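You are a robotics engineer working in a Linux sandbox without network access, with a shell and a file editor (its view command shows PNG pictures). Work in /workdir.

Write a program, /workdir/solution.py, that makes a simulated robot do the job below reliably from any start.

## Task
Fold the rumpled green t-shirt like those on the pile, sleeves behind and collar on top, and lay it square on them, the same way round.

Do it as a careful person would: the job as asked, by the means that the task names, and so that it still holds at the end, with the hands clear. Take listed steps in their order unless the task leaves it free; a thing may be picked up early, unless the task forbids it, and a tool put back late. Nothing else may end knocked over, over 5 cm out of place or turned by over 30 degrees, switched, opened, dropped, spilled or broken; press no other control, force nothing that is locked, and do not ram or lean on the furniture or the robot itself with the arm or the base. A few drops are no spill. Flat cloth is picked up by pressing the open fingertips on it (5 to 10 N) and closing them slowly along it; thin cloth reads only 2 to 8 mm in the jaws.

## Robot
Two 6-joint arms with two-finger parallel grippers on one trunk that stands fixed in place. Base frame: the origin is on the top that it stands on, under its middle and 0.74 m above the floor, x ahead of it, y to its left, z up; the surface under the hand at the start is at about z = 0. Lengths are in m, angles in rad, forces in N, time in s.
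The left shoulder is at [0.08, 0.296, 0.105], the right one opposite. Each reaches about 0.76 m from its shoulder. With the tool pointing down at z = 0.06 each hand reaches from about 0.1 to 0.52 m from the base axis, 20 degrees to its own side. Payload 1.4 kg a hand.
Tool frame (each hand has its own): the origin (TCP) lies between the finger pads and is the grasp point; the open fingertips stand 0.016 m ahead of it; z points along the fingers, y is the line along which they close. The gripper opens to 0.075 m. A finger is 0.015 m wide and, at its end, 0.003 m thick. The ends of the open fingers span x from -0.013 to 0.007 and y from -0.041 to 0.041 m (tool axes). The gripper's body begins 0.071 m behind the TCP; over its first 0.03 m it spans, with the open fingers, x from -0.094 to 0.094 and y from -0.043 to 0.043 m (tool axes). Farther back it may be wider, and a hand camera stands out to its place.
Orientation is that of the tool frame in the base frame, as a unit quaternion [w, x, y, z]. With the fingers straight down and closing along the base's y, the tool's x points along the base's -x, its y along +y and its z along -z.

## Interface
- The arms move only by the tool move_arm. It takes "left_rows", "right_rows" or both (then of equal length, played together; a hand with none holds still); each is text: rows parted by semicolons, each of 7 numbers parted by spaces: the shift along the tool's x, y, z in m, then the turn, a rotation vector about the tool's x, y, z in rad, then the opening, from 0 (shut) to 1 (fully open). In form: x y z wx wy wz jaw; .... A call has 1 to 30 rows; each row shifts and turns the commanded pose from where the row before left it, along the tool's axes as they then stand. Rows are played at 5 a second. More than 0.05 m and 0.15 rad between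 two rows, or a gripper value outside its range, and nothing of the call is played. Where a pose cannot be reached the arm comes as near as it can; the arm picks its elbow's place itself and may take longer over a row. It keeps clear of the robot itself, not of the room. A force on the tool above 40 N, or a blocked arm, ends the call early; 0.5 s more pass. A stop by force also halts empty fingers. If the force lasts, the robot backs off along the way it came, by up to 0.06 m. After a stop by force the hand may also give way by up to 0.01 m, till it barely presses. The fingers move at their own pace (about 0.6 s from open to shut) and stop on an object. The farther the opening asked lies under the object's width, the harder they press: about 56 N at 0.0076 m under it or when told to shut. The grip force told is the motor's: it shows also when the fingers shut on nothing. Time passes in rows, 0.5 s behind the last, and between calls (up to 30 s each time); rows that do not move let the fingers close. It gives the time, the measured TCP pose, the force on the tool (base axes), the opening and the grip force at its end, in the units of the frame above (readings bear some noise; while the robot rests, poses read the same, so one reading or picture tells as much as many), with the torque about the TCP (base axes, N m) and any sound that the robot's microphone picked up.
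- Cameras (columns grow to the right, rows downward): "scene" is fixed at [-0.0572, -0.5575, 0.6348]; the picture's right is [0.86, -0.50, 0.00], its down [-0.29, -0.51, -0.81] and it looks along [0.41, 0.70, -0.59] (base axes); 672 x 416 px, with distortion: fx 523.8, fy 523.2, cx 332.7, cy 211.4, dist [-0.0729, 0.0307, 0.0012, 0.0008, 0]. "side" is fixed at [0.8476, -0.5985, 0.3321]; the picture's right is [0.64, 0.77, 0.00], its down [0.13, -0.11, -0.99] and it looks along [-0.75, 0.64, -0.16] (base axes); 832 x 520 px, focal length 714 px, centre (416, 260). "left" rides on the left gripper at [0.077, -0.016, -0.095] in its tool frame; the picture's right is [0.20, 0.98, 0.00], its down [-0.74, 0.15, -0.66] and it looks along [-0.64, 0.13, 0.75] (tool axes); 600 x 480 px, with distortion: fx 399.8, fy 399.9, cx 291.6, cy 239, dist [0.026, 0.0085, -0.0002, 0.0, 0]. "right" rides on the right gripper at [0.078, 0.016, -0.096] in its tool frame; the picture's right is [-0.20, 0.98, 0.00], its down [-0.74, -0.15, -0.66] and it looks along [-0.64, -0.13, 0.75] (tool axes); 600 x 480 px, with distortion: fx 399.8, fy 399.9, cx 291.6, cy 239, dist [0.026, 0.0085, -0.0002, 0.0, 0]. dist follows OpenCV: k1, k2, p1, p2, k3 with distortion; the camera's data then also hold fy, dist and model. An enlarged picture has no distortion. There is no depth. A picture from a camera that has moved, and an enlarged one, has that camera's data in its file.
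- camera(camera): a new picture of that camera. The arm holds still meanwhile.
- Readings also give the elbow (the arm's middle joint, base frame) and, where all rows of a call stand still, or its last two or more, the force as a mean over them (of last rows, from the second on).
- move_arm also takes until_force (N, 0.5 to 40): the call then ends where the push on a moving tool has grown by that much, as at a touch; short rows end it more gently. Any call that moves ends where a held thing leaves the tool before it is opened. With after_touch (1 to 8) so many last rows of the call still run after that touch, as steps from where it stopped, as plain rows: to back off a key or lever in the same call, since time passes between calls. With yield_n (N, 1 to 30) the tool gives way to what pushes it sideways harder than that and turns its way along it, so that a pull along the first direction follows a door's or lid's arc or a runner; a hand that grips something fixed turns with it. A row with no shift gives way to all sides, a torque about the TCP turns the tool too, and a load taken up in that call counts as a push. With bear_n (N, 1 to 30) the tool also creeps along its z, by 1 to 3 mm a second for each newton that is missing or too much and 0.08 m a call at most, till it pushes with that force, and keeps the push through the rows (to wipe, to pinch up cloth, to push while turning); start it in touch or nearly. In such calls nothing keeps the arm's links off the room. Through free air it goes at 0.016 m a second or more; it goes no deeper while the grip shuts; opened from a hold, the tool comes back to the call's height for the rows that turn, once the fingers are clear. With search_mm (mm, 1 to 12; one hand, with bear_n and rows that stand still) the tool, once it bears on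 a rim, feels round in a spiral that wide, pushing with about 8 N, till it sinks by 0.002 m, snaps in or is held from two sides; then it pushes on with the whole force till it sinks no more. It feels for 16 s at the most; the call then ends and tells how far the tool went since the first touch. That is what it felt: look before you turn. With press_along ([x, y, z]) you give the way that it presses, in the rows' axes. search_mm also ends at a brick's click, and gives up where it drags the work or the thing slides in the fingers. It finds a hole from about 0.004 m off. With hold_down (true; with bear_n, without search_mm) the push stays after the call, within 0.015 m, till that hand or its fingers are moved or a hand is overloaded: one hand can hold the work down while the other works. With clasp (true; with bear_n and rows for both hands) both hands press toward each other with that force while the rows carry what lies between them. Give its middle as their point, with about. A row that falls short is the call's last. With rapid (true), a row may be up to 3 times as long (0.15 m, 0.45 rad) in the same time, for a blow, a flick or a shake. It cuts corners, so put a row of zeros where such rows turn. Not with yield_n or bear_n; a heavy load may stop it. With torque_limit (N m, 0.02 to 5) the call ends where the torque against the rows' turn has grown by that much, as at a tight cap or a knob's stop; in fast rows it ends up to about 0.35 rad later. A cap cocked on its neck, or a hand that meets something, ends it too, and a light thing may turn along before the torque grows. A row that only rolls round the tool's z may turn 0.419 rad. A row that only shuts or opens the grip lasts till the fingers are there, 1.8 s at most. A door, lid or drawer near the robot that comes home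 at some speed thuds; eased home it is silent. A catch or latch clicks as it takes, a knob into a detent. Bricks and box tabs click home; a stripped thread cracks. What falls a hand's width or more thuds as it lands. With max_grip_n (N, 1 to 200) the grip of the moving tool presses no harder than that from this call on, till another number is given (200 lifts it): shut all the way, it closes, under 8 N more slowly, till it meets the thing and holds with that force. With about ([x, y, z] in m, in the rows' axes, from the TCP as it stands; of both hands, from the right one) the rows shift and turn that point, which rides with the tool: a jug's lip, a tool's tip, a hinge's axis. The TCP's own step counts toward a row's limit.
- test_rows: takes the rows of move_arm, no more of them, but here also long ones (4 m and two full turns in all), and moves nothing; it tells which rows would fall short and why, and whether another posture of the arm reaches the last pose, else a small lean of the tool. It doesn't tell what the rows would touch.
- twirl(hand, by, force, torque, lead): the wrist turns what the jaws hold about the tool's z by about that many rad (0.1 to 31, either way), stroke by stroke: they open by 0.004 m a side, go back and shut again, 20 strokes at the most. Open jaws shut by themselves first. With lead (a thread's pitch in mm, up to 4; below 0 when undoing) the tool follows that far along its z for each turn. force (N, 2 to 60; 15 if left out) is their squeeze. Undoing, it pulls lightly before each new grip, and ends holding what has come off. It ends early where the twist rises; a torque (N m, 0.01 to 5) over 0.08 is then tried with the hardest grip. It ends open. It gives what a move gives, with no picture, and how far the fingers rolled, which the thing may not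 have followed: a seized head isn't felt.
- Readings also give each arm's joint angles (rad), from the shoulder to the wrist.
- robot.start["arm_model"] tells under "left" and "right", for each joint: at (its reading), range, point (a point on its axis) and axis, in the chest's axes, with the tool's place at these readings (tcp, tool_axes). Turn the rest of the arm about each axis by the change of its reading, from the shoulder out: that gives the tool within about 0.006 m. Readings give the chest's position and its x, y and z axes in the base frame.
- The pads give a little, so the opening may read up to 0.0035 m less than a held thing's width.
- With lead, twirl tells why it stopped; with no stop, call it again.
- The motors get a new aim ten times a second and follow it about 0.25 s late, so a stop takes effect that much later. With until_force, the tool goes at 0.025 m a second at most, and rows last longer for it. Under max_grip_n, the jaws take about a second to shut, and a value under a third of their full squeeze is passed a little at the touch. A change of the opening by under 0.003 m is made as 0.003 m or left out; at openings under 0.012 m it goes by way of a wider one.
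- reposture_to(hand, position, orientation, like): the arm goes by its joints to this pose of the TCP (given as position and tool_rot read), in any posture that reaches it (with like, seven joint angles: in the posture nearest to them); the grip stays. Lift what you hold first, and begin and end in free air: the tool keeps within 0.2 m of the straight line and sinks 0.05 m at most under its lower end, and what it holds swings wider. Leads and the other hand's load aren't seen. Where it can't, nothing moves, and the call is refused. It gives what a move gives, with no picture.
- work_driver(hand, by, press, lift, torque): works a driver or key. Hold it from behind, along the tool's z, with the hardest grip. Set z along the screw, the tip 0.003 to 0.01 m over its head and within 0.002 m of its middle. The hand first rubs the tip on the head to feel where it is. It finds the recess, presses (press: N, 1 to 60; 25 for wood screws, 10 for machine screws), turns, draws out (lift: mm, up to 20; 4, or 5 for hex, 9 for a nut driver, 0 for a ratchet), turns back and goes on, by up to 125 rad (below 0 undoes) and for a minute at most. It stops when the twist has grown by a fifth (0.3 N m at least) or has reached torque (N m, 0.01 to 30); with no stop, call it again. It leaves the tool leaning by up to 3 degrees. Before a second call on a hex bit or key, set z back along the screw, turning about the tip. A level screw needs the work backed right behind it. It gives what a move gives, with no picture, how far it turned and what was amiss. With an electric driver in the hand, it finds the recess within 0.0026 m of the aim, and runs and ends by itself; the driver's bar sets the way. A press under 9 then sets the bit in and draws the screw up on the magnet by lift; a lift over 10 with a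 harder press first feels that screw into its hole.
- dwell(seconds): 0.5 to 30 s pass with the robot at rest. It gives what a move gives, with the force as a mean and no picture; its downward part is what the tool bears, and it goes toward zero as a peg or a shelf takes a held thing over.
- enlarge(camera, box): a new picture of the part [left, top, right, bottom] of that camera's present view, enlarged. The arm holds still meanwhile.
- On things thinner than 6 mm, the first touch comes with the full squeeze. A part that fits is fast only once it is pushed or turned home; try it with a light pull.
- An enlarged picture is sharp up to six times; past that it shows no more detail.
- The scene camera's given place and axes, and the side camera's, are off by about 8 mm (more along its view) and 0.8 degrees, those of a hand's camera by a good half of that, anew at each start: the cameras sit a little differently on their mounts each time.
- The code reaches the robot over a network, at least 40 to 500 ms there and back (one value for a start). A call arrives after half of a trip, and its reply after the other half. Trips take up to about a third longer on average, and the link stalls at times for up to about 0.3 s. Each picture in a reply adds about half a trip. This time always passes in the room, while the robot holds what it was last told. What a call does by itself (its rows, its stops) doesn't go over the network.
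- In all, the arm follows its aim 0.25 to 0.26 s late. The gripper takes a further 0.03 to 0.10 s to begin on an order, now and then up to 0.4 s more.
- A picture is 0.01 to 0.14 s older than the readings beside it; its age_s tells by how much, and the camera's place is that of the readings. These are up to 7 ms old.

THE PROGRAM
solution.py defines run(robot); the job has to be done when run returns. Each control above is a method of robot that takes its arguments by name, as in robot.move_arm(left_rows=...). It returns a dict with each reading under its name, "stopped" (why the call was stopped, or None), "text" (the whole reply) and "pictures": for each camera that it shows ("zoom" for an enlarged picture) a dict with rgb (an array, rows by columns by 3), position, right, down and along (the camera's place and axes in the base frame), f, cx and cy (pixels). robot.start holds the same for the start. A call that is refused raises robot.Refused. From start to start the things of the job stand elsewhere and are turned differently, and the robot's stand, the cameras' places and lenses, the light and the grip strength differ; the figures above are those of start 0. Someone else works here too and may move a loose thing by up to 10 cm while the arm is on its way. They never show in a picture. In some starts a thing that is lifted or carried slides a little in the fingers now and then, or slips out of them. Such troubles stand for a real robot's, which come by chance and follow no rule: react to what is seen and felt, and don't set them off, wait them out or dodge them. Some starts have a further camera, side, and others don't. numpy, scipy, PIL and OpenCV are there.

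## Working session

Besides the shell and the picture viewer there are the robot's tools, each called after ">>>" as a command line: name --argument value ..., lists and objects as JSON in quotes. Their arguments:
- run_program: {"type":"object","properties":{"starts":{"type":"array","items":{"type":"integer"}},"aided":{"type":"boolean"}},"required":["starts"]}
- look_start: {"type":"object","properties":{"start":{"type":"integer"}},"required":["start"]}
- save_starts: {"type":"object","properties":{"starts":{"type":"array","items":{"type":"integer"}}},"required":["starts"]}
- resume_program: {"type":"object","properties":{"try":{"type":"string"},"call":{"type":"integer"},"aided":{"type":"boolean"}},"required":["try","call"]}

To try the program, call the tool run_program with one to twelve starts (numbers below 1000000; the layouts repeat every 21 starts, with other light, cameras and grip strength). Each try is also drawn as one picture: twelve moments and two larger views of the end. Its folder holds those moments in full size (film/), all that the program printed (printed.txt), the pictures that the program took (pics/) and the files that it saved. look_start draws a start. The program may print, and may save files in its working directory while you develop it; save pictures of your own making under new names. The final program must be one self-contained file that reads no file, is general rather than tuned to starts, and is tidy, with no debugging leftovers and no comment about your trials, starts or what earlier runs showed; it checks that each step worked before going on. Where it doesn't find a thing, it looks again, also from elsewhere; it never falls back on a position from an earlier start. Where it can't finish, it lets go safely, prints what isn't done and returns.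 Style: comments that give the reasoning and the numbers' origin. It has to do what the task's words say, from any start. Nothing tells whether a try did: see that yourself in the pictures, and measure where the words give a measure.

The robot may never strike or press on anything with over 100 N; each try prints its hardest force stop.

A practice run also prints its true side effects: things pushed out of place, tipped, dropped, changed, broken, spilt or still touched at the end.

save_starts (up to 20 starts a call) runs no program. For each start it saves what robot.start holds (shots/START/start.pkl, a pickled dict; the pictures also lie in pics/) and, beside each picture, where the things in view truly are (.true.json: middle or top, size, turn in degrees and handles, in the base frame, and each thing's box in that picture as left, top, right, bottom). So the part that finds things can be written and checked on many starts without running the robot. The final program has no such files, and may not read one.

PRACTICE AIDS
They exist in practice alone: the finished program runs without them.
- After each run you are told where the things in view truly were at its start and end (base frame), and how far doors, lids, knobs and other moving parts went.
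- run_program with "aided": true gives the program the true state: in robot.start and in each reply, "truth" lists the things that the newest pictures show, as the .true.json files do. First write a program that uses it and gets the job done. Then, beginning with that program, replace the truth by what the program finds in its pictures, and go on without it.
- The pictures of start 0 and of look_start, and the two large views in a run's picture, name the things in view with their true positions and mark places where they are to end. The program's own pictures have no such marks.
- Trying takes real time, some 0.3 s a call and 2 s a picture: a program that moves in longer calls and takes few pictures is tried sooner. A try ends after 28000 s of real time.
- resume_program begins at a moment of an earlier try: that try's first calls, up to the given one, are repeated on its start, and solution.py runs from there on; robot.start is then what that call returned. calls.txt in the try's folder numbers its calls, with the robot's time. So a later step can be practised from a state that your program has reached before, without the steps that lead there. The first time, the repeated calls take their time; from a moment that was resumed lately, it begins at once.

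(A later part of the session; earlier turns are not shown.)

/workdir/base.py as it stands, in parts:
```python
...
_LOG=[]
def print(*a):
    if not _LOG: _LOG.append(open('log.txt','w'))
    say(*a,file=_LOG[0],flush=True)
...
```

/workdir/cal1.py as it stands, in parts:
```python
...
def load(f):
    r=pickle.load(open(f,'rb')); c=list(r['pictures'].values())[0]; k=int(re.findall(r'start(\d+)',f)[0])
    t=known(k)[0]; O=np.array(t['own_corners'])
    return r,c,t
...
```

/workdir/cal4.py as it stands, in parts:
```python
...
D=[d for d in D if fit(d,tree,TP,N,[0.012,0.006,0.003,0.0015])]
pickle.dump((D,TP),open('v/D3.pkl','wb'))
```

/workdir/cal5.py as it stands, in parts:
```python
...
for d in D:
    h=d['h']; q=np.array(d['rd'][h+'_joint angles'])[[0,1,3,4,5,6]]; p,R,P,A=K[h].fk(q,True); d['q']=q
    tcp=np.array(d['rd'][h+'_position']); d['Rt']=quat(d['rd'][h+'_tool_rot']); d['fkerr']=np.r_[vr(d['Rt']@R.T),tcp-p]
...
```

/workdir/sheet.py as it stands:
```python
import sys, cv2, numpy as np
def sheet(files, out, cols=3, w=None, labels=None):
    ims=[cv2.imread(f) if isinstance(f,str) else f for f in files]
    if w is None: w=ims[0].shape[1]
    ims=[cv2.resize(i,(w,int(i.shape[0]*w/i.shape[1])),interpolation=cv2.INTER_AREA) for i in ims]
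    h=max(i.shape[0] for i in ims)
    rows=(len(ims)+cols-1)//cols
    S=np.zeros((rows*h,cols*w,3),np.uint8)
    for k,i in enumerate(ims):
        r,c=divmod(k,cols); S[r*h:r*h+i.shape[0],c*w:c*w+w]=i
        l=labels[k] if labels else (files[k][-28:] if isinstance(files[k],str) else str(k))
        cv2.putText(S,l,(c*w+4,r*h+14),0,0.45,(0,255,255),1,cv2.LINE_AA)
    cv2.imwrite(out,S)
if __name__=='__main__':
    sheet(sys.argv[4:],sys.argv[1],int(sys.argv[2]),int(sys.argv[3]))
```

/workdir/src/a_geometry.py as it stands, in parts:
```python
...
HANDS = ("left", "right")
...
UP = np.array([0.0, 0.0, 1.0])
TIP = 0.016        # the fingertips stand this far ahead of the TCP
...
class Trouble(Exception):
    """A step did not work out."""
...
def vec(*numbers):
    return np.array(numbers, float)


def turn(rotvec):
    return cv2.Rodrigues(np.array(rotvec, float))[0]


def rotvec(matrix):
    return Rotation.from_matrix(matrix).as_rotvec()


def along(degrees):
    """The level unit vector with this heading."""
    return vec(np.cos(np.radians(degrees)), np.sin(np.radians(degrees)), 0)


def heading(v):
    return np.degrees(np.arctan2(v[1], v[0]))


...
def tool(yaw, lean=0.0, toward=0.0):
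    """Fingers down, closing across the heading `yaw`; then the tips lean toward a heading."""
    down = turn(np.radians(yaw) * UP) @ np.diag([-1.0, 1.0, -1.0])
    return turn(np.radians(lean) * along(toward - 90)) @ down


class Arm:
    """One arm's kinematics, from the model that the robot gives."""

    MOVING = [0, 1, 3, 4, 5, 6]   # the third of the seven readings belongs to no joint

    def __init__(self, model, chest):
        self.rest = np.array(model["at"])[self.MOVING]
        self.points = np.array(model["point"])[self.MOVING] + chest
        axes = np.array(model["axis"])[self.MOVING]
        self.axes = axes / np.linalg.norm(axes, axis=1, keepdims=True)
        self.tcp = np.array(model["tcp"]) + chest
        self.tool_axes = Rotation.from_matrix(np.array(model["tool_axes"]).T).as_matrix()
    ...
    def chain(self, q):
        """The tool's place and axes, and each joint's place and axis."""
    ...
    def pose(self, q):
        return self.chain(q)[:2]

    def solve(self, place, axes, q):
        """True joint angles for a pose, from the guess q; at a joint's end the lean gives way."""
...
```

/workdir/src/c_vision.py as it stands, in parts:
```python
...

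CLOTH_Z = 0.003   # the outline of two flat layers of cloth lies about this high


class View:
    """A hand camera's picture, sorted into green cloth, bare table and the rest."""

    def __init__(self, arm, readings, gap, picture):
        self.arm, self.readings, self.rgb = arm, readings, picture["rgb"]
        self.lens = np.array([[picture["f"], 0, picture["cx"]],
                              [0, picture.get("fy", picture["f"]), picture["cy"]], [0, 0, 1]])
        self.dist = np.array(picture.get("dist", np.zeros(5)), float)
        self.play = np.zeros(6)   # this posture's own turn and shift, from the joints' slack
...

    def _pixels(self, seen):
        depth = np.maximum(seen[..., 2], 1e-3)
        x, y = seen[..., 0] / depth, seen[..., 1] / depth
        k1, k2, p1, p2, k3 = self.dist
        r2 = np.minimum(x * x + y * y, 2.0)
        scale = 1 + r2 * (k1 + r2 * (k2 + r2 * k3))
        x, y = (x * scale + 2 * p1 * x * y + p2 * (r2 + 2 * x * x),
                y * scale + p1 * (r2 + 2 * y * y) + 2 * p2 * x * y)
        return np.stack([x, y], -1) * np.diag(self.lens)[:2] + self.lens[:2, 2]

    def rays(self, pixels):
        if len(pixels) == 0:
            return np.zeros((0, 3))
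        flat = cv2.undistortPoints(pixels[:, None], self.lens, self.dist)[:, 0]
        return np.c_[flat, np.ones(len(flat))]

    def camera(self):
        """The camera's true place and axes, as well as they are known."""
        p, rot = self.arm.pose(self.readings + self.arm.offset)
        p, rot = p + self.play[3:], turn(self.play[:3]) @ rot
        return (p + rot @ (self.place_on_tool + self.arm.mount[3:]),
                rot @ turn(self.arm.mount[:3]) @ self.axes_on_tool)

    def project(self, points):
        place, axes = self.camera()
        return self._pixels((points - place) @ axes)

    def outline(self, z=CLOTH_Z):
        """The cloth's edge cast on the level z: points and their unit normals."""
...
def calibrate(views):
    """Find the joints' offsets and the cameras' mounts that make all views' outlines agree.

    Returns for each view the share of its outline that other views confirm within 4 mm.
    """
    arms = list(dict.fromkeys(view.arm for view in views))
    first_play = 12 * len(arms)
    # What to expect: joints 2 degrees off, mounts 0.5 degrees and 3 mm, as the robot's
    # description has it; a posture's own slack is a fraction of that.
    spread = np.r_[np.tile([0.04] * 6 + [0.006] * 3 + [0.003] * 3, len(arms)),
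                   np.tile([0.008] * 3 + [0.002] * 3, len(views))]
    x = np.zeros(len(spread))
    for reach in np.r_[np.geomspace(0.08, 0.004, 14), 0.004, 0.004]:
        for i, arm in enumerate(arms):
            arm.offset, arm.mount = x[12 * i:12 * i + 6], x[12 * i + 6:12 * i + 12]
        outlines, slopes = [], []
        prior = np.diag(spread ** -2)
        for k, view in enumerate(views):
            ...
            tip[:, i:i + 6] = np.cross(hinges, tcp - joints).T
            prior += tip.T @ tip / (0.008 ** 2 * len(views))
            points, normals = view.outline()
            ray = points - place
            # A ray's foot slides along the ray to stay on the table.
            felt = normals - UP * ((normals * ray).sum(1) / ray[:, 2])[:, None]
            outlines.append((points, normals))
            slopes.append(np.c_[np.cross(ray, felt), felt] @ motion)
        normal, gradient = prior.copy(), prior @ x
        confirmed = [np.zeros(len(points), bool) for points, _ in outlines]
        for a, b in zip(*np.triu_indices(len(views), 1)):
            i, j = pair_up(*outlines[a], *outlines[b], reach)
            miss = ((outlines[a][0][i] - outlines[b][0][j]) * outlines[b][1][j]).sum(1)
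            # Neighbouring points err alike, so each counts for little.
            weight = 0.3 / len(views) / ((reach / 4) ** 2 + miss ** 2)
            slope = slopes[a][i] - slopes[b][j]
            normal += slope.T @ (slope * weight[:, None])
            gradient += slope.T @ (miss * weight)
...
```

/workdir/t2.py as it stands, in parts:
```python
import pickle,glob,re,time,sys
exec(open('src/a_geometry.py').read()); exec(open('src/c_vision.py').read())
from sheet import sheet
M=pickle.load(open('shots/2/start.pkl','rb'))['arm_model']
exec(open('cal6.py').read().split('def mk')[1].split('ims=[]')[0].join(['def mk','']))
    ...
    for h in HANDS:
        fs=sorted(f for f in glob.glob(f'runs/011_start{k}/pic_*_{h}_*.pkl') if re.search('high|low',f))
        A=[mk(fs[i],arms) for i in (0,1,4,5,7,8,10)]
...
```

View /workdir/v/a.png

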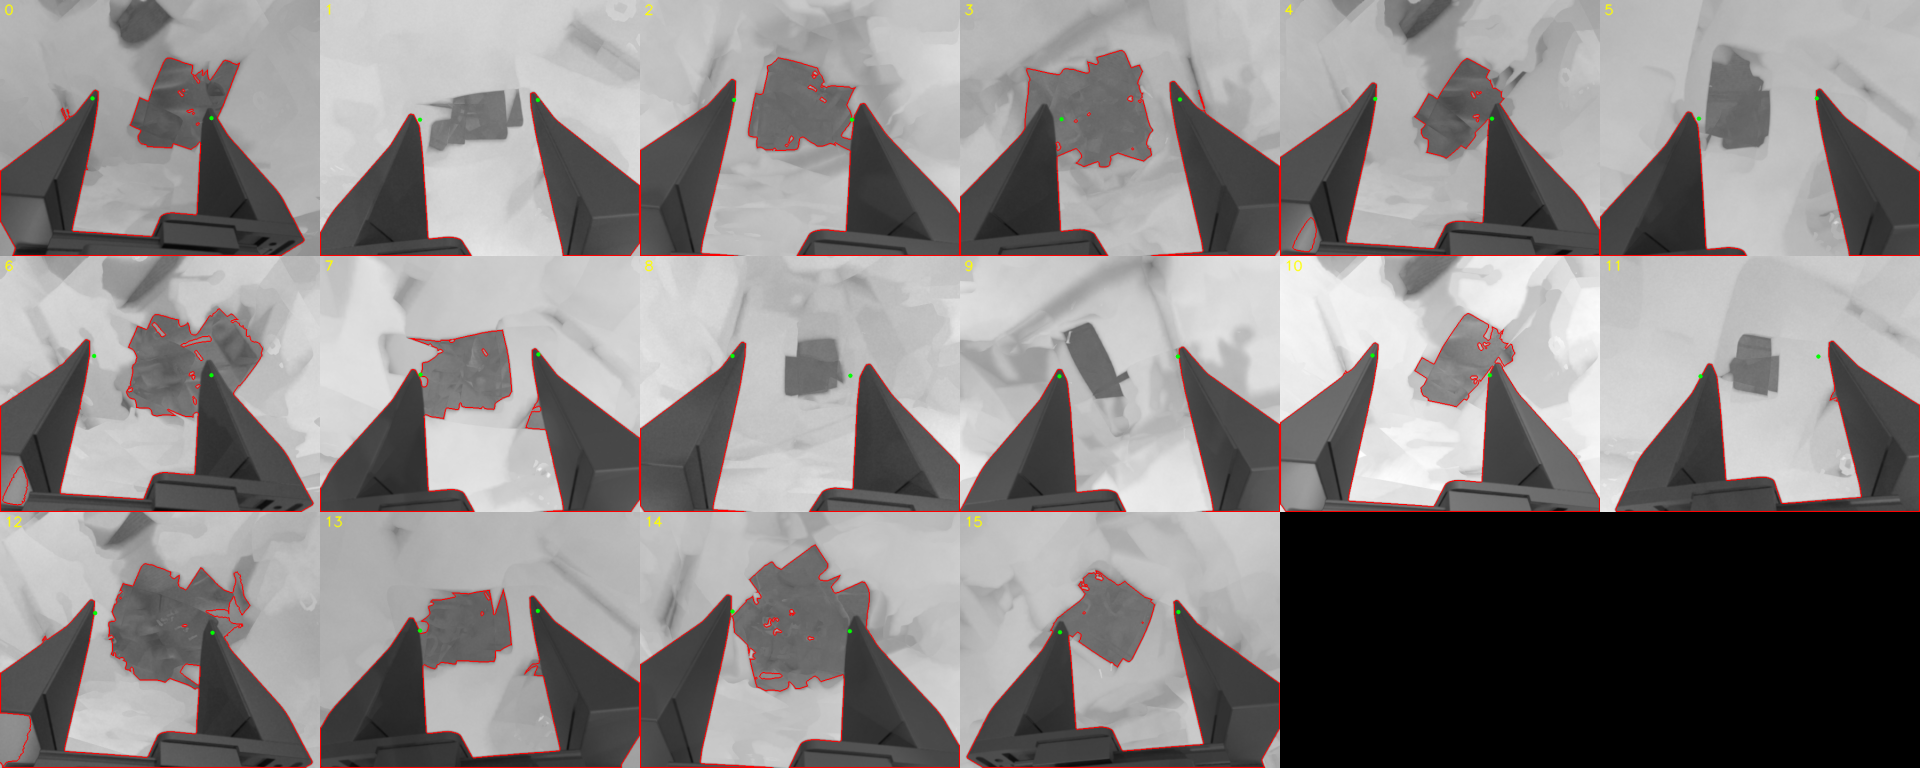

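```bash
cd /workdir; python - <<'E'
s=open('src/c_vision.py').read()
a=s.index("class View:"); b=s.index("    def _pixels")
s=s[:a]+'''def tint_of(rgb):
    """Green less red as a share of all light: shadows and exposure do not change it."""
    smooth = cv2.GaussianBlur(rgb.astype(np.float32), (0, 0), 0.8)
    return (smooth[..., 1] - smooth[..., 0]) / (smooth.sum(2) + 20)


def own_hand(pictures):
    """The pixels that are dark and not green in most of a hand's pictures: its open gripper."""
    votes = 0
    for picture in pictures:
        level = cv2.GaussianBlur(picture["rgb"].max(2), (0, 0), 1)
        votes += (level < 0.62 * np.percentile(level, 80)) & (tint_of(picture["rgb"]) < 0.03)
    parts = ndimage.label(ndimage.binary_opening(votes > 0.7 * len(pictures)))[0]
    return ndimage.binary_fill_holes(np.isin(parts, parts[-1][parts[-1] > 0]))


class View:
    """A hand camera's picture, sorted into green cloth, bare table and the rest."""

    def __init__(self, arm, readings, picture):
        self.arm, self.readings, self.rgb = arm, readings, picture["rgb"]
        self.lens = np.array([[picture["f"], 0, picture["cx"]],
                              [0, picture.get("fy", picture["f"]), picture["cy"]], [0, 0, 1]])
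        self.dist = np.array(picture.get("dist", np.zeros(5)), float)
        self.play = np.zeros(6)   # this posture's own turn and shift, from the joints' slack
        p, rot = arm.pose(readings)
        axes = np.array([picture["right"], picture["down"], picture["along"]]).T
        self.axes_on_tool = rot.T @ Rotation.from_matrix(axes).as_matrix()
        self.place_on_tool = rot.T @ (np.array(picture["position"]) - p)

        tint = tint_of(self.rgb)
        clearance = ndimage.distance_transform_edt(~arm.in_picture)
        self.clear = clearance > 4
        self.cloth = ndimage.binary_opening((tint > 0.03) & self.clear, iterations=2)
        self.cloth = ndimage.binary_fill_holes(self.cloth)   # the print belongs to the cloth
        self.table = ndimage.binary_opening((tint < -0.035) & self.clear) & ~self.cloth

        edge = self.cloth & ~ndimage.binary_erosion(self.cloth, border_value=1)
        edge &= (ndimage.distance_transform_edt(~self.table) < 4.5) & (clearance > 8)
        rows, cols = (a[::4] for a in np.nonzero(edge))
        blur = cv2.GaussianBlur(self.cloth.astype(np.float32), (0, 0), 3)
        inward = np.stack([g[rows, cols] for g in np.gradient(blur)[::-1]], 1)
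        inward /= np.linalg.norm(inward, axis=1, keepdims=True) + 1e-9
        pixels = np.c_[cols, rows].astype(float)
        self.edge_rays = self.rays(pixels)
        self.tangent_rays = self.rays(pixels + inward[:, ::-1] * [1, -1])

    def fingertip_miss(self, mount):
        """How many pixels the two fingertips are seen from where this mount would show them."""
        tips = vec([TIPX, -0.039, TIP], [TIPX, 0.039, TIP]) - self.place_on_tool
        rows, cols = np.nonzero(self.arm.in_picture)
        seen = []
        for u, v in self._pixels(tips @ self.axes_on_tool):
            near = np.hypot(cols - u, rows - v) < 60
            top = near & (rows < rows[near].min() + 4)
            seen.append([cols[top].mean(), rows[top].min()])
        shown = self._pixels((tips - mount[3:]) @ turn(mount[:3]) @ self.axes_on_tool)
        return (shown - seen).ravel()

'''+s[b:]
s=s.replace('''        normal, gradient = prior.copy(), prior @ x
''','''        normal, gradient = prior, prior @ x
        for i, arm in enumerate(arms):
            view = next(view for view in views if view.arm is arm)
            miss = view.fingertip_miss(arm.mount)
            slope = np.zeros((4, len(x)))
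            for k, nudge in enumerate(1e-4 * np.eye(6)):
                slope[:, 12 * i + 6 + k] = (view.fingertip_miss(arm.mount + nudge) - miss) / 1e-4
            normal += slope.T @ slope / 2 ** 2   # a tip is found to 2 pixels
            gradient += slope.T @ miss / 2 ** 2
''').replace("[0.006] * 3 + [0.003] * 3","[0.008] * 3 + [0.004] * 3").replace("CLOTH_Z = ","TIPX = 0.004\nCLOTH_Z = ")
open('src/c_vision.py','w').write(s)
E
cat > cal6.py <<'E'
import pickle,glob,re,time,sys
exec(open('src/a_geometry.py').read()); src=open('src/c_vision.py').read()
for a,b in eval(sys.argv[2]) if len(sys.argv)>2 else []: assert a in src; src=src.replace(a,b)
exec(src)
from sheet import sheet
M=pickle.load(open('shots/2/start.pkl','rb'))['arm_model']
D,TP=pickle.load(open('v/D3.pkl','rb')); tree=cKDTree(TP); Df={d['f']:d for d in D}
def raw(f):
    r=pickle.load(open(f,'rb')); h='left' if '_left_' in f else 'right'; rd=r['readings']
    return h,np.array(rd[h+'_joint angles'])[Arm.MOVING],r['pictures'][h]
ims=[];use=eval(sys.argv[1]);allm=[]
for k in (0,2,4,6,9,14,15,19):
    arms={h:Arm(M[h],vec(0,0,.1049)) for h in HANDS}
    fs=sorted(f for f in glob.glob(f'runs/011_start{k}/pic_*.pkl') if re.search('high|low',f)); Rw=[raw(f) for f in fs]
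    for h in HANDS: arms[h].in_picture=own_hand([r[2] for i,r in enumerate(Rw) if r[0]==h and i%12 in use])
    A=[View(arms[h],q,p) for h,q,p in Rw]
    for v in A[::12]:
        im=v.rgb[...,::-1].copy(); im[~v.clear]=im[~v.clear]//2+[100,0,0]; ims.append(im); allm.append(v.fingertip_miss(np.zeros(6)))
    vs=[v for i,v in enumerate(A) if i%12 in use]; t=time.time(); c=calibrate(vs); t=time.time()-t
    Ps=[((v.outline()[0]-Df[f]['o'])@Df[f]['A'])[:,:2]@[1,1j] for v,f in zip(A,fs)]; u=np.array([i%12 in use for i in range(24)]); low=np.arange(24)%12>5
    z=np.concatenate([p for p,uu in zip(Ps,u) if uu]); co=np.array([1,0j])
    for it in range(60):
        w=z*co[0]+co[1]; e,i=tree.query(np.c_[w.real,w.imag]); g=e<(0.025 if it<30 else 0.006); co=np.linalg.lstsq(np.c_[z,z*0+1][g],(TP@[1,1j])[i][g],rcond=None)[0]
    err=[]
    for p in Ps: w=p*co[0]+co[1]; e=tree.query(np.c_[w.real,w.imag])[0]; err.append(np.percentile(e[e<0.05],70))
    err=np.array(err)*1e3
    print(k,f'{t:.1f}s conf',c.min().round(2),f'scale {1/abs(co[0]):.3f} rot {np.degrees(np.angle(co[0])):.1f} shift {co[1]*1e3:.0f} used',np.median(err[u]).round(1),'unused low',err[~u&low].round(),'high',err[~u&~low].round(),(arms['left'].mount[3:]*1e3).round())
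print(np.mean(allm,0),np.std(allm,0))
sheet(ims,'v/a.png',6,260)
E
python cal6.py "(0,1,4,5,7,8,10)"
```

```text
0 0.9s conf 0.82 scale 0.999 rot 2.9 shift 7+8j used 1.0 unused low [1. 3. 1. 2. 3. 2.] high [3. 3. 2. 7.] [ 5. -1. -7.]
2 1.1s conf 0.86 scale 0.992 rot -0.7 shift 0-1j used 1.2 unused low [3. 2. 3. 2. 3. 6.] high [1. 2. 2. 1.] [-9.  0.  4.]
4 1.0s conf 0.78 scale 0.998 rot 0.0 shift -16+7j used 1.0 unused low [1. 2. 1. 1. 3. 2.] high [1. 2. 1. 2.] [-5.  0. -0.]
6 1.1s conf 0.8 scale 0.994 rot 1.1 shift -7+9j used 1.0 unused low [2. 2. 2. 2. 2. 4.] high [1. 1. 2. 2.] [-3.  4. -2.]
9 0.9s conf 0.72 scale 0.984 rot -1.1 shift -3-3j used 1.2 unused low [2. 2. 2. 2. 4. 2.] high [1. 2. 1. 3.] [-6. -6.  3.]
14 1.0s conf 0.83 scale 0.996 rot 0.3 shift -8+3j used 1.1 unused low [2. 2. 1. 2. 1. 2.] high [2. 1. 1. 2.] [-2. -2.  0.]
15 1.0s conf 0.87 scale 0.994 rot -0.8 shift 7-2j used 1.1 unused low [3. 3. 2. 2. 2. 2.] high [1. 2. 2. 2.] [-1.  2. -3.]
19 1.0s conf 0.8 scale 0.998 rot -1.1 shift 8+0j used 1.2 unused low [3. 4. 5. 2. 3. 2.] high [2. 4. 2. 3.] [-6.  1.  4.]
[ 2.30159117  5.94001514 -0.91197277  6.80142153] [12.26975756  7.52825548 12.26200629  6.63332632]
```

View /workdir/v/a.png

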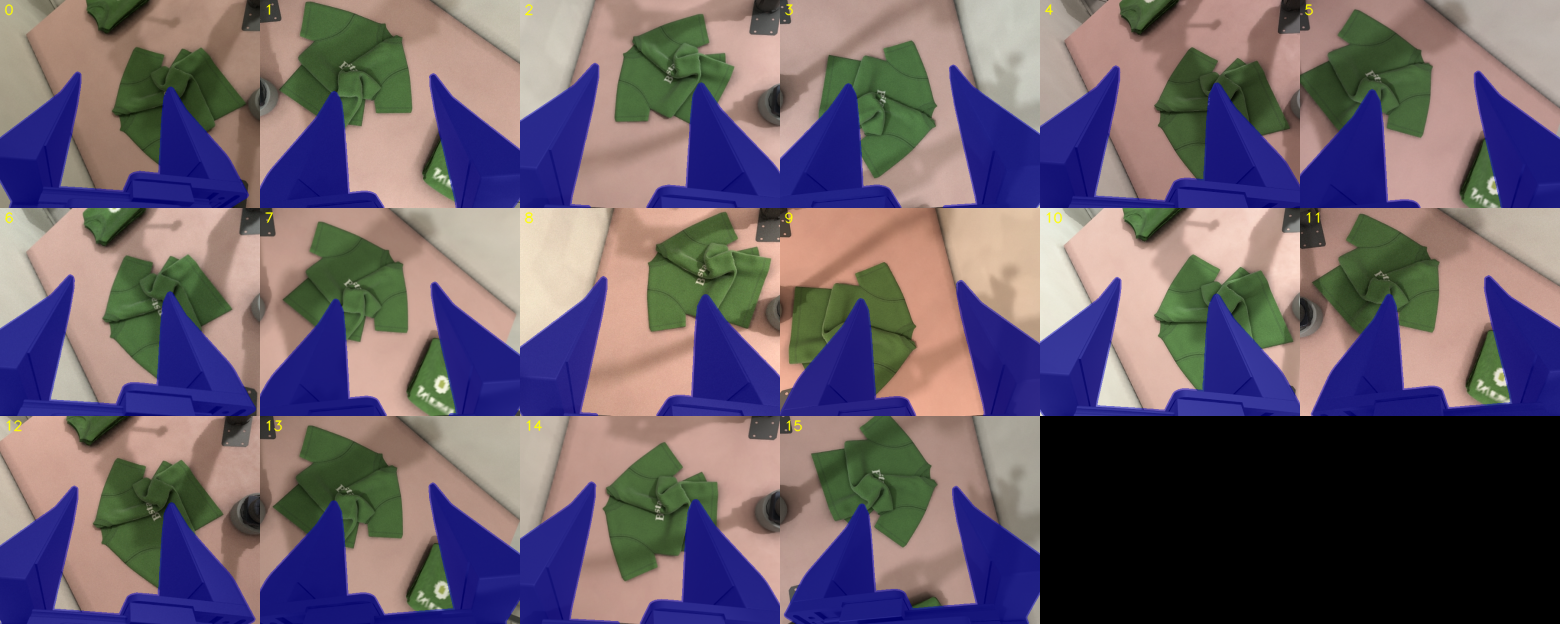

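```bash
cd /workdir; sed -i 's/^TIPX = 0.004\n//; s/\[TIPX, -0.039, TIP\], \[TIPX, 0.039, TIP\]/[0.007, -0.039, TIP], [0.007, 0.039, TIP]/; /^TIPX/d' src/c_vision.py
cat > src/b_motion.py <<'E'

# ---------------------------------------------------------------- moving

class Hands:
    """Moves the fingertips in true coordinates, through the robot's relative rows."""

    def __init__(self, robot):
        self.robot, self.now = robot, robot.start
        chest = np.array(self.now["chest position"])
        self.arms = {h: Arm(self.now["arm_model"][h], chest) for h in HANDS}
        # Rows count along the commanded axes, so these are tracked; the commanded place is
        # taken from the reading at each call, which cancels the soft joints' sag.
        self.aimed = {h: self.read_pose(h)[1] for h in HANDS}
        self.jaw = {h: 1.0 for h in HANDS}

    def readings(self, hand):
        return np.array(self.now[hand + "_joint angles"])[Arm.MOVING]

    def joints(self, hand):
        return self.readings(hand) + self.arms[hand].offset

    def read_pose(self, hand):
        w, x, y, z = self.now[hand + "_tool_rot"]
        return np.array(self.now[hand + "_position"]), Rotation.from_quat([x, y, z, w]).as_matrix()

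    def pose(self, hand):
        """The fingertips' true place and the tool's true axes."""
        place, axes = self.arms[hand].pose(self.joints(hand))
        return place + TIP * axes[:, 2], axes

    def gap(self, hand):
        return self.now[hand + "_finger_gap"]

    def upright(self, hand, tip, yaw, lean=0.0):
        """A pose as upright as the arm allows there: high or far, the tips must lean outward."""
        out = (tip - self.arms[hand].foot) * [1, 1, 0]
        need = max(np.interp(tip[2], [0.10, 0.19, 0.29, 0.39, 0.49], [0, 13, 33, 56, 77]),
                   np.interp(np.linalg.norm(out), [0.43, 0.55, 0.66, 0.72], [0, 22, 47, 60]))
        return tip, tool(yaw, max(lean, need), heading(out))

    def call(self, rows, **options):
        """One call of move_arm; a stop leaves the command where the tool is."""
        self.now = self.robot.move_arm(**options, **{
            h + "_rows": ";".join(" ".join(f"{x:.5f}" for x in row) for row in rows[h])
            for h in rows})
        if self.now["stopped"] or "out of reach" in self.now["text"]:
            self.aimed.update({h: self.read_pose(h)[1] for h in rows})
            raise Trouble(self.now["stopped"] or "a pose was out of reach")

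    def play(self, paths):
        """Play equally long lists of true joint angles, split into rows that are short enough."""
        last = {h: (self.read_pose(h)[0], self.aimed[h]) for h in paths}
        rows = {h: [] for h in paths}
        for step in zip(*paths.values()):
            goal = {h: self.arms[h].pose(q - self.arms[h].offset) for h, q in zip(paths, step)}
            shift = {h: goal[h][0] - last[h][0] for h in paths}
            swing = {h: rotvec(last[h][1].T @ goal[h][1]) for h in paths}
            parts = 1 + int(max(max(np.linalg.norm(shift[h]) / 0.049,
                                    np.linalg.norm(swing[h]) / 0.148) for h in paths))
            for h in paths:
                rows[h] += [[*(shift[h] @ last[h][1] @ turn(swing[h] * k / parts) / parts),
                             *(swing[h] / parts), self.jaw[h]] for k in range(parts)]
            last = goal
        self.aimed.update({h: last[h][1] for h in paths})
        for first in range(0, len(next(iter(rows.values()))), 30):
            self.call({h: rows[h][first:first + 30] for h in rows})

    def move(self, *waypoints, pace=0.04):
        """Straight lines through waypoints {hand: (fingertips, axes)}, pace metres a row."""
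        last = {h: self.pose(h) for h in waypoints[0]}
        paths = {h: [self.joints(h)] for h in last}
        for goal in waypoints:
            swing = {h: rotvec(last[h][1].T @ goal[h][1]) for h in last}
            steps = 1 + int(max(max(np.linalg.norm(goal[h][0] - last[h][0]) / pace,
                                    np.linalg.norm(swing[h]) / 0.13) for h in last))
            for share in np.arange(1, steps + 1) / steps:
                for h in last:
                    axes = last[h][1] @ turn(swing[h] * share)
                    tip = last[h][0] + (goal[h][0] - last[h][0]) * share
                    paths[h].append(self.arms[h].solve(tip - TIP * axes[:, 2], axes, paths[h][-1]))
            last = goal
        self.play({h: path[1:] for h, path in paths.items()})

    def swing(self, goals):
        """Go to true joint angles {hand: q} by the joints, which never meets a joint's end."""
        steps = 1
        for h, q in goals.items():
            poses = [self.arms[h].pose(a) for a in np.linspace(self.joints(h), q, 9)]
            steps = max([steps] + [8 * max(np.linalg.norm(a[0] - b[0]) / 0.046,
                                           np.linalg.norm(rotvec(a[1].T @ b[1])) / 0.14)
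                                   for a, b in zip(poses, poses[1:])])
        self.play({h: np.linspace(self.joints(h), q, int(steps) + 2)[1:] for h, q in goals.items()})

    def swing_to(self, goals):
        """Go to poses {hand: (fingertips, axes)} by the joints."""
        self.swing({h: self.arms[h].solve(tip - TIP * axes[:, 2], axes, self.guess(h, tip, axes))
                    for h, (tip, axes) in goals.items()})

    def guess(self, hand, tip, axes):
        """Of a few plain postures that face the place, the one whose tool is turned most alike."""
        arm = self.arms[hand]
        postures = [vec(0, 0, 1.6, 1.3, 1.57, roll) for roll in (-1.6, -0.8, 0, 0.8, 1.6)]
        for q in postures:
            q[0] = np.radians(heading(tip - arm.foot)) * arm.axes[0, 2]
        return min(postures, key=lambda q: np.linalg.norm(rotvec(arm.pose(q)[1].T @ axes)))

    def settle(self, goals):
        """Friction leaves the tool some millimetres short: add what is missing, twice at most."""
        for _ in range(2):
            if all(np.linalg.norm(self.pose(h)[0] - tip) < 0.003 for h, (tip, _) in goals.items()):
                return
            self.move(goals)

    def stand(self, hands, rows=1, **options):
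        self.call({h: [[0, 0, 0, 0, 0, 0, self.jaw[h]]] * rows for h in hands}, **options)

    def grip(self, hands, opening):
        self.jaw.update({h: opening for h in hands})
        self.stand(hands)

    def press(self, hand, force):
        """Creep straight down from just above the cloth until the fingertips bear on it."""
        down = [float(x) for x in -UP @ self.aimed[hand]]
        for _ in range(5):
            height = self.pose(hand)[0][2]
            self.stand([hand], 4, bear_n=force, press_along=down)
            if height - self.pose(hand)[0][2] < 0.002:
                return
        raise Trouble("the fingers did not come to rest on the cloth")

    def picture(self, hand):
        return self.readings(hand), self.robot.camera(camera=hand)["pictures"][hand]

    def view(self, hand):
        return View(self.arms[hand], *self.picture(hand))

E
cat > src/d_map.py <<'E'

CELL = 0.002                  # the map's grain
MAP_X, MAP_Y = (-0.06, 0.80), (-0.72, 0.52)   # all that the arms reach


class Map:
    """Views merged on the level z, as seen from straight above."""

    def __init__(self, views, z=CLOTH_Z):
        x, y = np.meshgrid(np.arange(*MAP_X, CELL), np.arange(*MAP_Y, CELL), indexing="ij")
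        self.points = np.stack([x, y, np.full_like(x, z)], -1)
        cloth, table = np.zeros((2, *x.shape), bool)
        colour, weights = np.zeros((*x.shape, 3)), np.zeros(x.shape)
        for view in views:
            pixels = view.project(self.points).astype(np.float32)
            layers = np.dstack([view.cloth, view.table, view.clear]).astype(np.float32)
            layers = cv2.remap(layers, pixels, None, cv2.INTER_LINEAR) > 0.5
            cloth |= layers[..., 0]
            table |= layers[..., 1]
            # The steepest view of a spot shows it best.
            ray = self.points - view.camera()[0]
            weight = layers[..., 2] * (ray[..., 2] ** 2 / (ray ** 2).sum(-1)) ** 8
            colour += cv2.remap(view.rgb, pixels, None, cv2.INTER_LINEAR) * weight[..., None]
            weights += weight
        self.rgb = (colour / (weights[..., None] + 1e-30)).astype(np.uint8)
        self.table = table
        # What stands up hides the table behind it from one view, but not from another.
        self.cloth = ndimage.binary_fill_holes(ndimage.binary_opening(cloth & ~table, iterations=2))

    def pieces(self):
        """The masks of the pieces of cloth over 100 cm2, the largest first."""
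        labels, count = ndimage.label(self.cloth)
        masks = [labels == k for k in 1 + np.argsort(-np.bincount(labels.ravel())[1:])[:4]]
        return [m for m in masks if m.sum() * CELL ** 2 > 0.01]

    def contour(self, mask):
        """The mask's outline as complex numbers, anticlockwise, one every CELL."""
        found = cv2.findContours(mask.astype(np.uint8), cv2.RETR_EXTERNAL, cv2.CHAIN_APPROX_NONE)
        cols, rows = max(found[0], key=len)[:, 0].T
        line = ndimage.gaussian_filter1d(self.points[rows, cols, :2], 1.5, axis=0, mode="wrap")
        line = line @ [1, 1j]
        if (np.conj(line) * np.roll(line, -1)).imag.sum() < 0:
            line = line[::-1]
        return evenly(np.r_[line, line[0]])


def evenly(line):
    length = np.r_[0, np.cumsum(np.abs(np.diff(line)))]
    return np.interp(np.arange(0, length[-1], CELL), length, line)


class Frame:
    """A place and a heading on the table; frame(s, t) lies s ahead of it and t to its left."""

    def __init__(self, origin, yaw):
        self.origin, self.yaw = vec(origin[0], origin[1], 0), yaw

    def __call__(self, s, t=0.0, z=0.0):
        return self.origin + s * along(self.yaw) + t * along(self.yaw + 90) + z * UP

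    def local(self, points):
        return (points - self.origin) @ turn(np.radians(self.yaw) * UP)


def match(contour, corners, accept=lambda frame: True):
    """Where a stretch of the contour runs most like the line through corners [(s, t), ...].

    Returns the frame of those corners and the mean miss.
    """
    shape = evenly(np.array(corners) @ [1, 1j])
    stretches = contour[(np.arange(len(contour))[:, None] + np.arange(len(shape))) % len(contour)]
    centred = stretches - stretches.mean(1, keepdims=True)
    spin = np.exp(1j * np.angle(centred @ np.conj(shape - shape.mean())))
    miss = np.abs(centred - spin[:, None] * (shape - shape.mean())).mean(1)
    for k in np.argsort(miss):
        origin = stretches[k].mean() - spin[k] * shape.mean()
        frame = Frame((origin.real, origin.imag), np.degrees(np.angle(spin[k])))
        if accept(frame):
            return frame, miss[k]
    return None, np.inf

E
cat > src/dev.py <<'E'

# ---- development only
import time, pickle, glob, json
say=print; _LOG=[]
def log(*a):
    if not _LOG: _LOG.append(open('log.txt','w'))
    say(*a,file=_LOG[0],flush=True)
class Spy:
    def __init__(s,r):
        s.r=r; s.start=r.start; s.n=0; s.Refused=r.Refused; s.truth=None; s.tl=''; s.seen=set()
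    def __getattr__(s,name):
        def f(**kw):
            t=time.time(); L=getattr(s.r,name)(**kw); s.n+=1
            if 'clock' in L:
                hs=[h for h in HANDS if h+'_rows' in kw]; n=kw[hs[0]+'_rows'].count(';')+1 if hs else 0
                o={k:v for k,v in kw.items() if 'rows' not in k and k!='press_along'}
                log(f"[{s.n}] {time.time()-t:.0f}s t={L['clock']} n={n} {o or ''} {(L['stopped'] or '')[:90]}",*[f"| {h[0]} {(s.H.pose(h)[0]*1e3).round().astype(int) if 0 else (true_tip(s.H,L,h)*1e3).round().astype(int)} F{np.round(L[h+'_wrist_force']).astype(int)} g{L[h+'_finger_gap']*1e3:.1f}/{L[h+'_grasp_force']:.0f}" for h in hs])
                for l in L['text'].split('\n'):
                    if not l.startswith(('left_','right_','chest','clock','stopped')) and 'joints allow' not in l and 'so far' not in l: log('     >>',l[:250])
                e=np.array(L['left_elbow'])
                if e[1]-e[0]>0.45: log('     !! left elbow',e)
            if 'truth' in L:
                T=L['truth']; T=T['things'] if isinstance(T,dict) else T
                for th in T:
                    if th['name']=='green t-shirt': s.truth=th; s.tl=f"own {(np.array(th['own_corners'])*1e3).round().astype(int).tolist()} neck {(np.array(th['neck'])*1e3).round().astype(int).tolist()} open {th['lies_open']} top {th['top_z']}"
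            return L
        return f
def true_tip(H,L,h):
    p,R=H.arms[h].pose(np.array(L[h+'_joint angles'])[Arm.MOVING]+H.arms[h].offset); return p+TIP*R[:,2]
def snap(H,cams,tag):
    for c in cams.split():
        if c=='side' and 'side' not in H.robot.start.get('pictures',{}): continue
        p=H.robot.camera(camera=c)['pictures'][c]; cv2.imwrite(f'p_{H.robot.n:03d}_{c}_{tag}.jpg',p['rgb'][...,::-1])
    log('   ',tag,H.robot.tl)
def draw(H,m,tag,marks=(),lines=()):
    im=np.ascontiguousarray(m.rgb[...,::-1]); k=2; im=cv2.resize(im,None,fx=k,fy=k,interpolation=cv2.INTER_CUBIC)
    px=lambda p:(int(((p[1]-MAP_Y[0])/CELL+0.5)*k),int(((p[0]-MAP_X[0])/CELL+0.5)*k))
    for x in np.arange(0,0.8,0.1):
        for y in np.arange(-0.7,0.51,0.1): cv2.circle(im,px((x,y)),1,(255,255,0),-1)
    for p in marks: cv2.circle(im,px(p),4,(0,0,255),-1)
    for l in lines: cv2.polylines(im,[np.array([px(p) for p in l])],False,(0,255,255),1,cv2.LINE_AA)
    cv2.imwrite(f'm_{H.robot.n:03d}_{tag}.jpg',im[::-1,::-1]); log('   ',tag,H.robot.tl)
def which_start(robot):
    p=robot.start['pictures']['scene']['position']
    for f in glob.glob('/workdir/shots/*/pics/000_scene.json'):
        if np.abs(np.array(json.load(open(f))['position'])-p).max()<1e-3: return int(f.split('/')[3])
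    return -1
E
python - <<'E'
import pickle
exec(open('/workdir/src/a_geometry.py').read())
d=pickle.load(open('/workdir/shots/2/start.pkl','rb'))
for h in HANDS:
    a=Arm(d['arm_model'][h],vec(0,0,.1049)); print(h,a.axes.round(2).tolist(),a.rest)
    p=d['pictures'][h]; P,R=a.pose(np.array(d[h+'_joint angles'])[Arm.MOVING]); co=R.T@(np.array(p['position'])-P); cR=R.T@np.array([p['right'],p['down'],p['along']]).T
    for q in ([0.22,-0.4,1.42,1.44,0.85,1.95],[0.1,-0.8,1.75,1.44,0.8,1.9],[0.35,-0.1,1.15,1.44,0.95,1.9],[1.25,-0.6,1.75,1.44,2.3,-1.95],[1.2,0.1,1.25,1.44,2.3,-1.95],[0.8,-0.4,1.76,1.45,1.2,0.6],[-0.3,-0.6,1.6,1.4,1.4,0.6],[0,-0.6,1.6,1.4,1.4,0.6],[-0.5,-0.3,2.2,0.7,1.5,0.0]):
        P,R,J,_=a.chain(np.array(q)); c=P+R@co; out=[]
        for v in (0,-0.3):
            w=R@cR@[0,v,1]; out.append((c-w*c[2]/w[2])[:2].round(2))
        print(q,'tcp',P.round(2),'cam',c.round(2),'hit',*out,'elbow',J[2].round(2))
E
```

```text
left [[0.0, 0.0, -1.0], [0.01, 1.0, 0.0], [0.01, 1.0, 0.0], [0.01, 1.0, 0.0], [1.0, -0.01, -0.02], [0.02, 0.01, 1.0]] [0.0082  0.44139 1.32628 1.38981 1.56364 0.0082 ]
[0.22, -0.4, 1.42, 1.44, 0.85, 1.95] tcp [0.24 0.12 0.4 ] cam [0.2  0.14 0.52] hit [0.36 0.05] [ 0.4  -0.12] elbow [-0.02  0.32  0.35]
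[0.1, -0.8, 1.75, 1.44, 0.8, 1.9] tcp [0.16 0.14 0.37] cam [0.11 0.17 0.48] hit [0.32 0.08] [ 0.37 -0.09] elbow [-0.11  0.32  0.29]
[0.35, -0.1, 1.15, 1.44, 0.95, 1.9] tcp [0.3  0.07 0.4 ] cam [0.26 0.09 0.52] hit [0.42 0.04] [ 0.44 -0.13] elbow [0.05 0.3  0.37]
[1.25, -0.6, 1.75, 1.44, 2.3, -1.95] tcp [0.25 0.18 0.34] cam [0.23 0.23 0.45] hit [0.3  0.03] [0.45 0.06] elbow [0.02 0.42 0.32]
[1.2, 0.1, 1.25, 1.44, 2.3, -1.95] tcp [0.32 0.03 0.33] cam [0.3  0.05 0.45] hit [ 0.35 -0.04] [ 0.48 -0.01] elbow [0.08 0.26 0.37]
[0.8, -0.4, 1.76, 1.45, 1.2, 0.6] tcp [0.13 0.11 0.24] cam [0.05 0.16 0.33] hit [ 0.35 -0.03] [ 0.2  -0.02] elbow [0.   0.36 0.35]
[-0.3, -0.6, 1.6, 1.4, 1.4, 0.6] tcp [0.24 0.3  0.31] cam [0.15 0.23 0.35] hit [1.03 0.91] [0.68 0.49] elbow [-0.06  0.26  0.32]
[0, -0.6, 1.6, 1.4, 1.4, 0.6] tcp [0.24 0.25 0.31] cam [0.12 0.21 0.35] hit [1.16 0.6 ] [0.71 0.3 ] elbow [-0.07  0.3   0.32]
[-0.5, -0.3, 2.2, 0.7, 1.5, 0.0] tcp [0.31 0.42 0.11] cam [0.21 0.36 0.15] hit [0.58 0.6 ] [0.4  0.46] elbow [0.01 0.27 0.36]
right [[0.0, 0.0, 1.0], [-0.01, 1.0, 0.0], [-0.01, 1.0, 0.0], [-0.01, 1.0, 0.0], [-1.0, -0.01, 0.03], [-0.03, 0.01, -1.0]] [0.00733 0.4592  1.28125 1.43187 1.56504 0.0096 ]
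[0.22, -0.4, 1.42, 1.44, 0.85, 1.95] tcp [ 0.24 -0.12  0.4 ] cam [ 0.2  -0.14  0.52] hit [ 0.36 -0.05] [0.4  0.12] elbow [-0.02 -0.32  0.35]
[0.1, -0.8, 1.75, 1.44, 0.8, 1.9] tcp [ 0.16 -0.14  0.37] cam [ 0.11 -0.16  0.48] hit [ 0.32 -0.08] [0.37 0.09] elbow [-0.11 -0.32  0.29]
[0.35, -0.1, 1.15, 1.44, 0.95, 1.9] tcp [ 0.3  -0.07  0.4 ] cam [ 0.26 -0.09  0.52] hit [ 0.42 -0.04] [0.44 0.13] elbow [ 0.05 -0.3   0.37]
[1.25, -0.6, 1.75, 1.44, 2.3, -1.95] tcp [ 0.25 -0.18  0.34] cam [ 0.23 -0.23  0.45] hit [ 0.31 -0.03] [ 0.46 -0.06] elbow [ 0.02 -0.42  0.32]
[1.2, 0.1, 1.25, 1.44, 2.3, -1.95] tcp [ 0.32 -0.03  0.33] cam [ 0.3  -0.05  0.45] hit [0.35 0.04] [0.49 0.01] elbow [ 0.08 -0.26  0.37]
[0.8, -0.4, 1.76, 1.45, 1.2, 0.6] tcp [ 0.13 -0.11  0.24] cam [ 0.05 -0.16  0.32] hit [0.34 0.03] [0.2  0.02] elbow [ 0.   -0.36  0.35]
[-0.3, -0.6, 1.6, 1.4, 1.4, 0.6] tcp [ 0.24 -0.3   0.31] cam [ 0.15 -0.23  0.35] hit [ 1.02 -0.9 ] [ 0.68 -0.49] elbow [-0.06 -0.26  0.32]
[0, -0.6, 1.6, 1.4, 1.4, 0.6] tcp [ 0.24 -0.25  0.31] cam [ 0.12 -0.21  0.35] hit [ 1.15 -0.59] [ 0.71 -0.3 ] elbow [-0.07 -0.3   0.32]
[-0.5, -0.3, 2.2, 0.7, 1.5, 0.0] tcp [ 0.31 -0.42  0.11] cam [ 0.21 -0.36  0.15] hit [ 0.57 -0.6 ] [ 0.39 -0.46] elbow [ 0.01 -0.27  0.36]
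```

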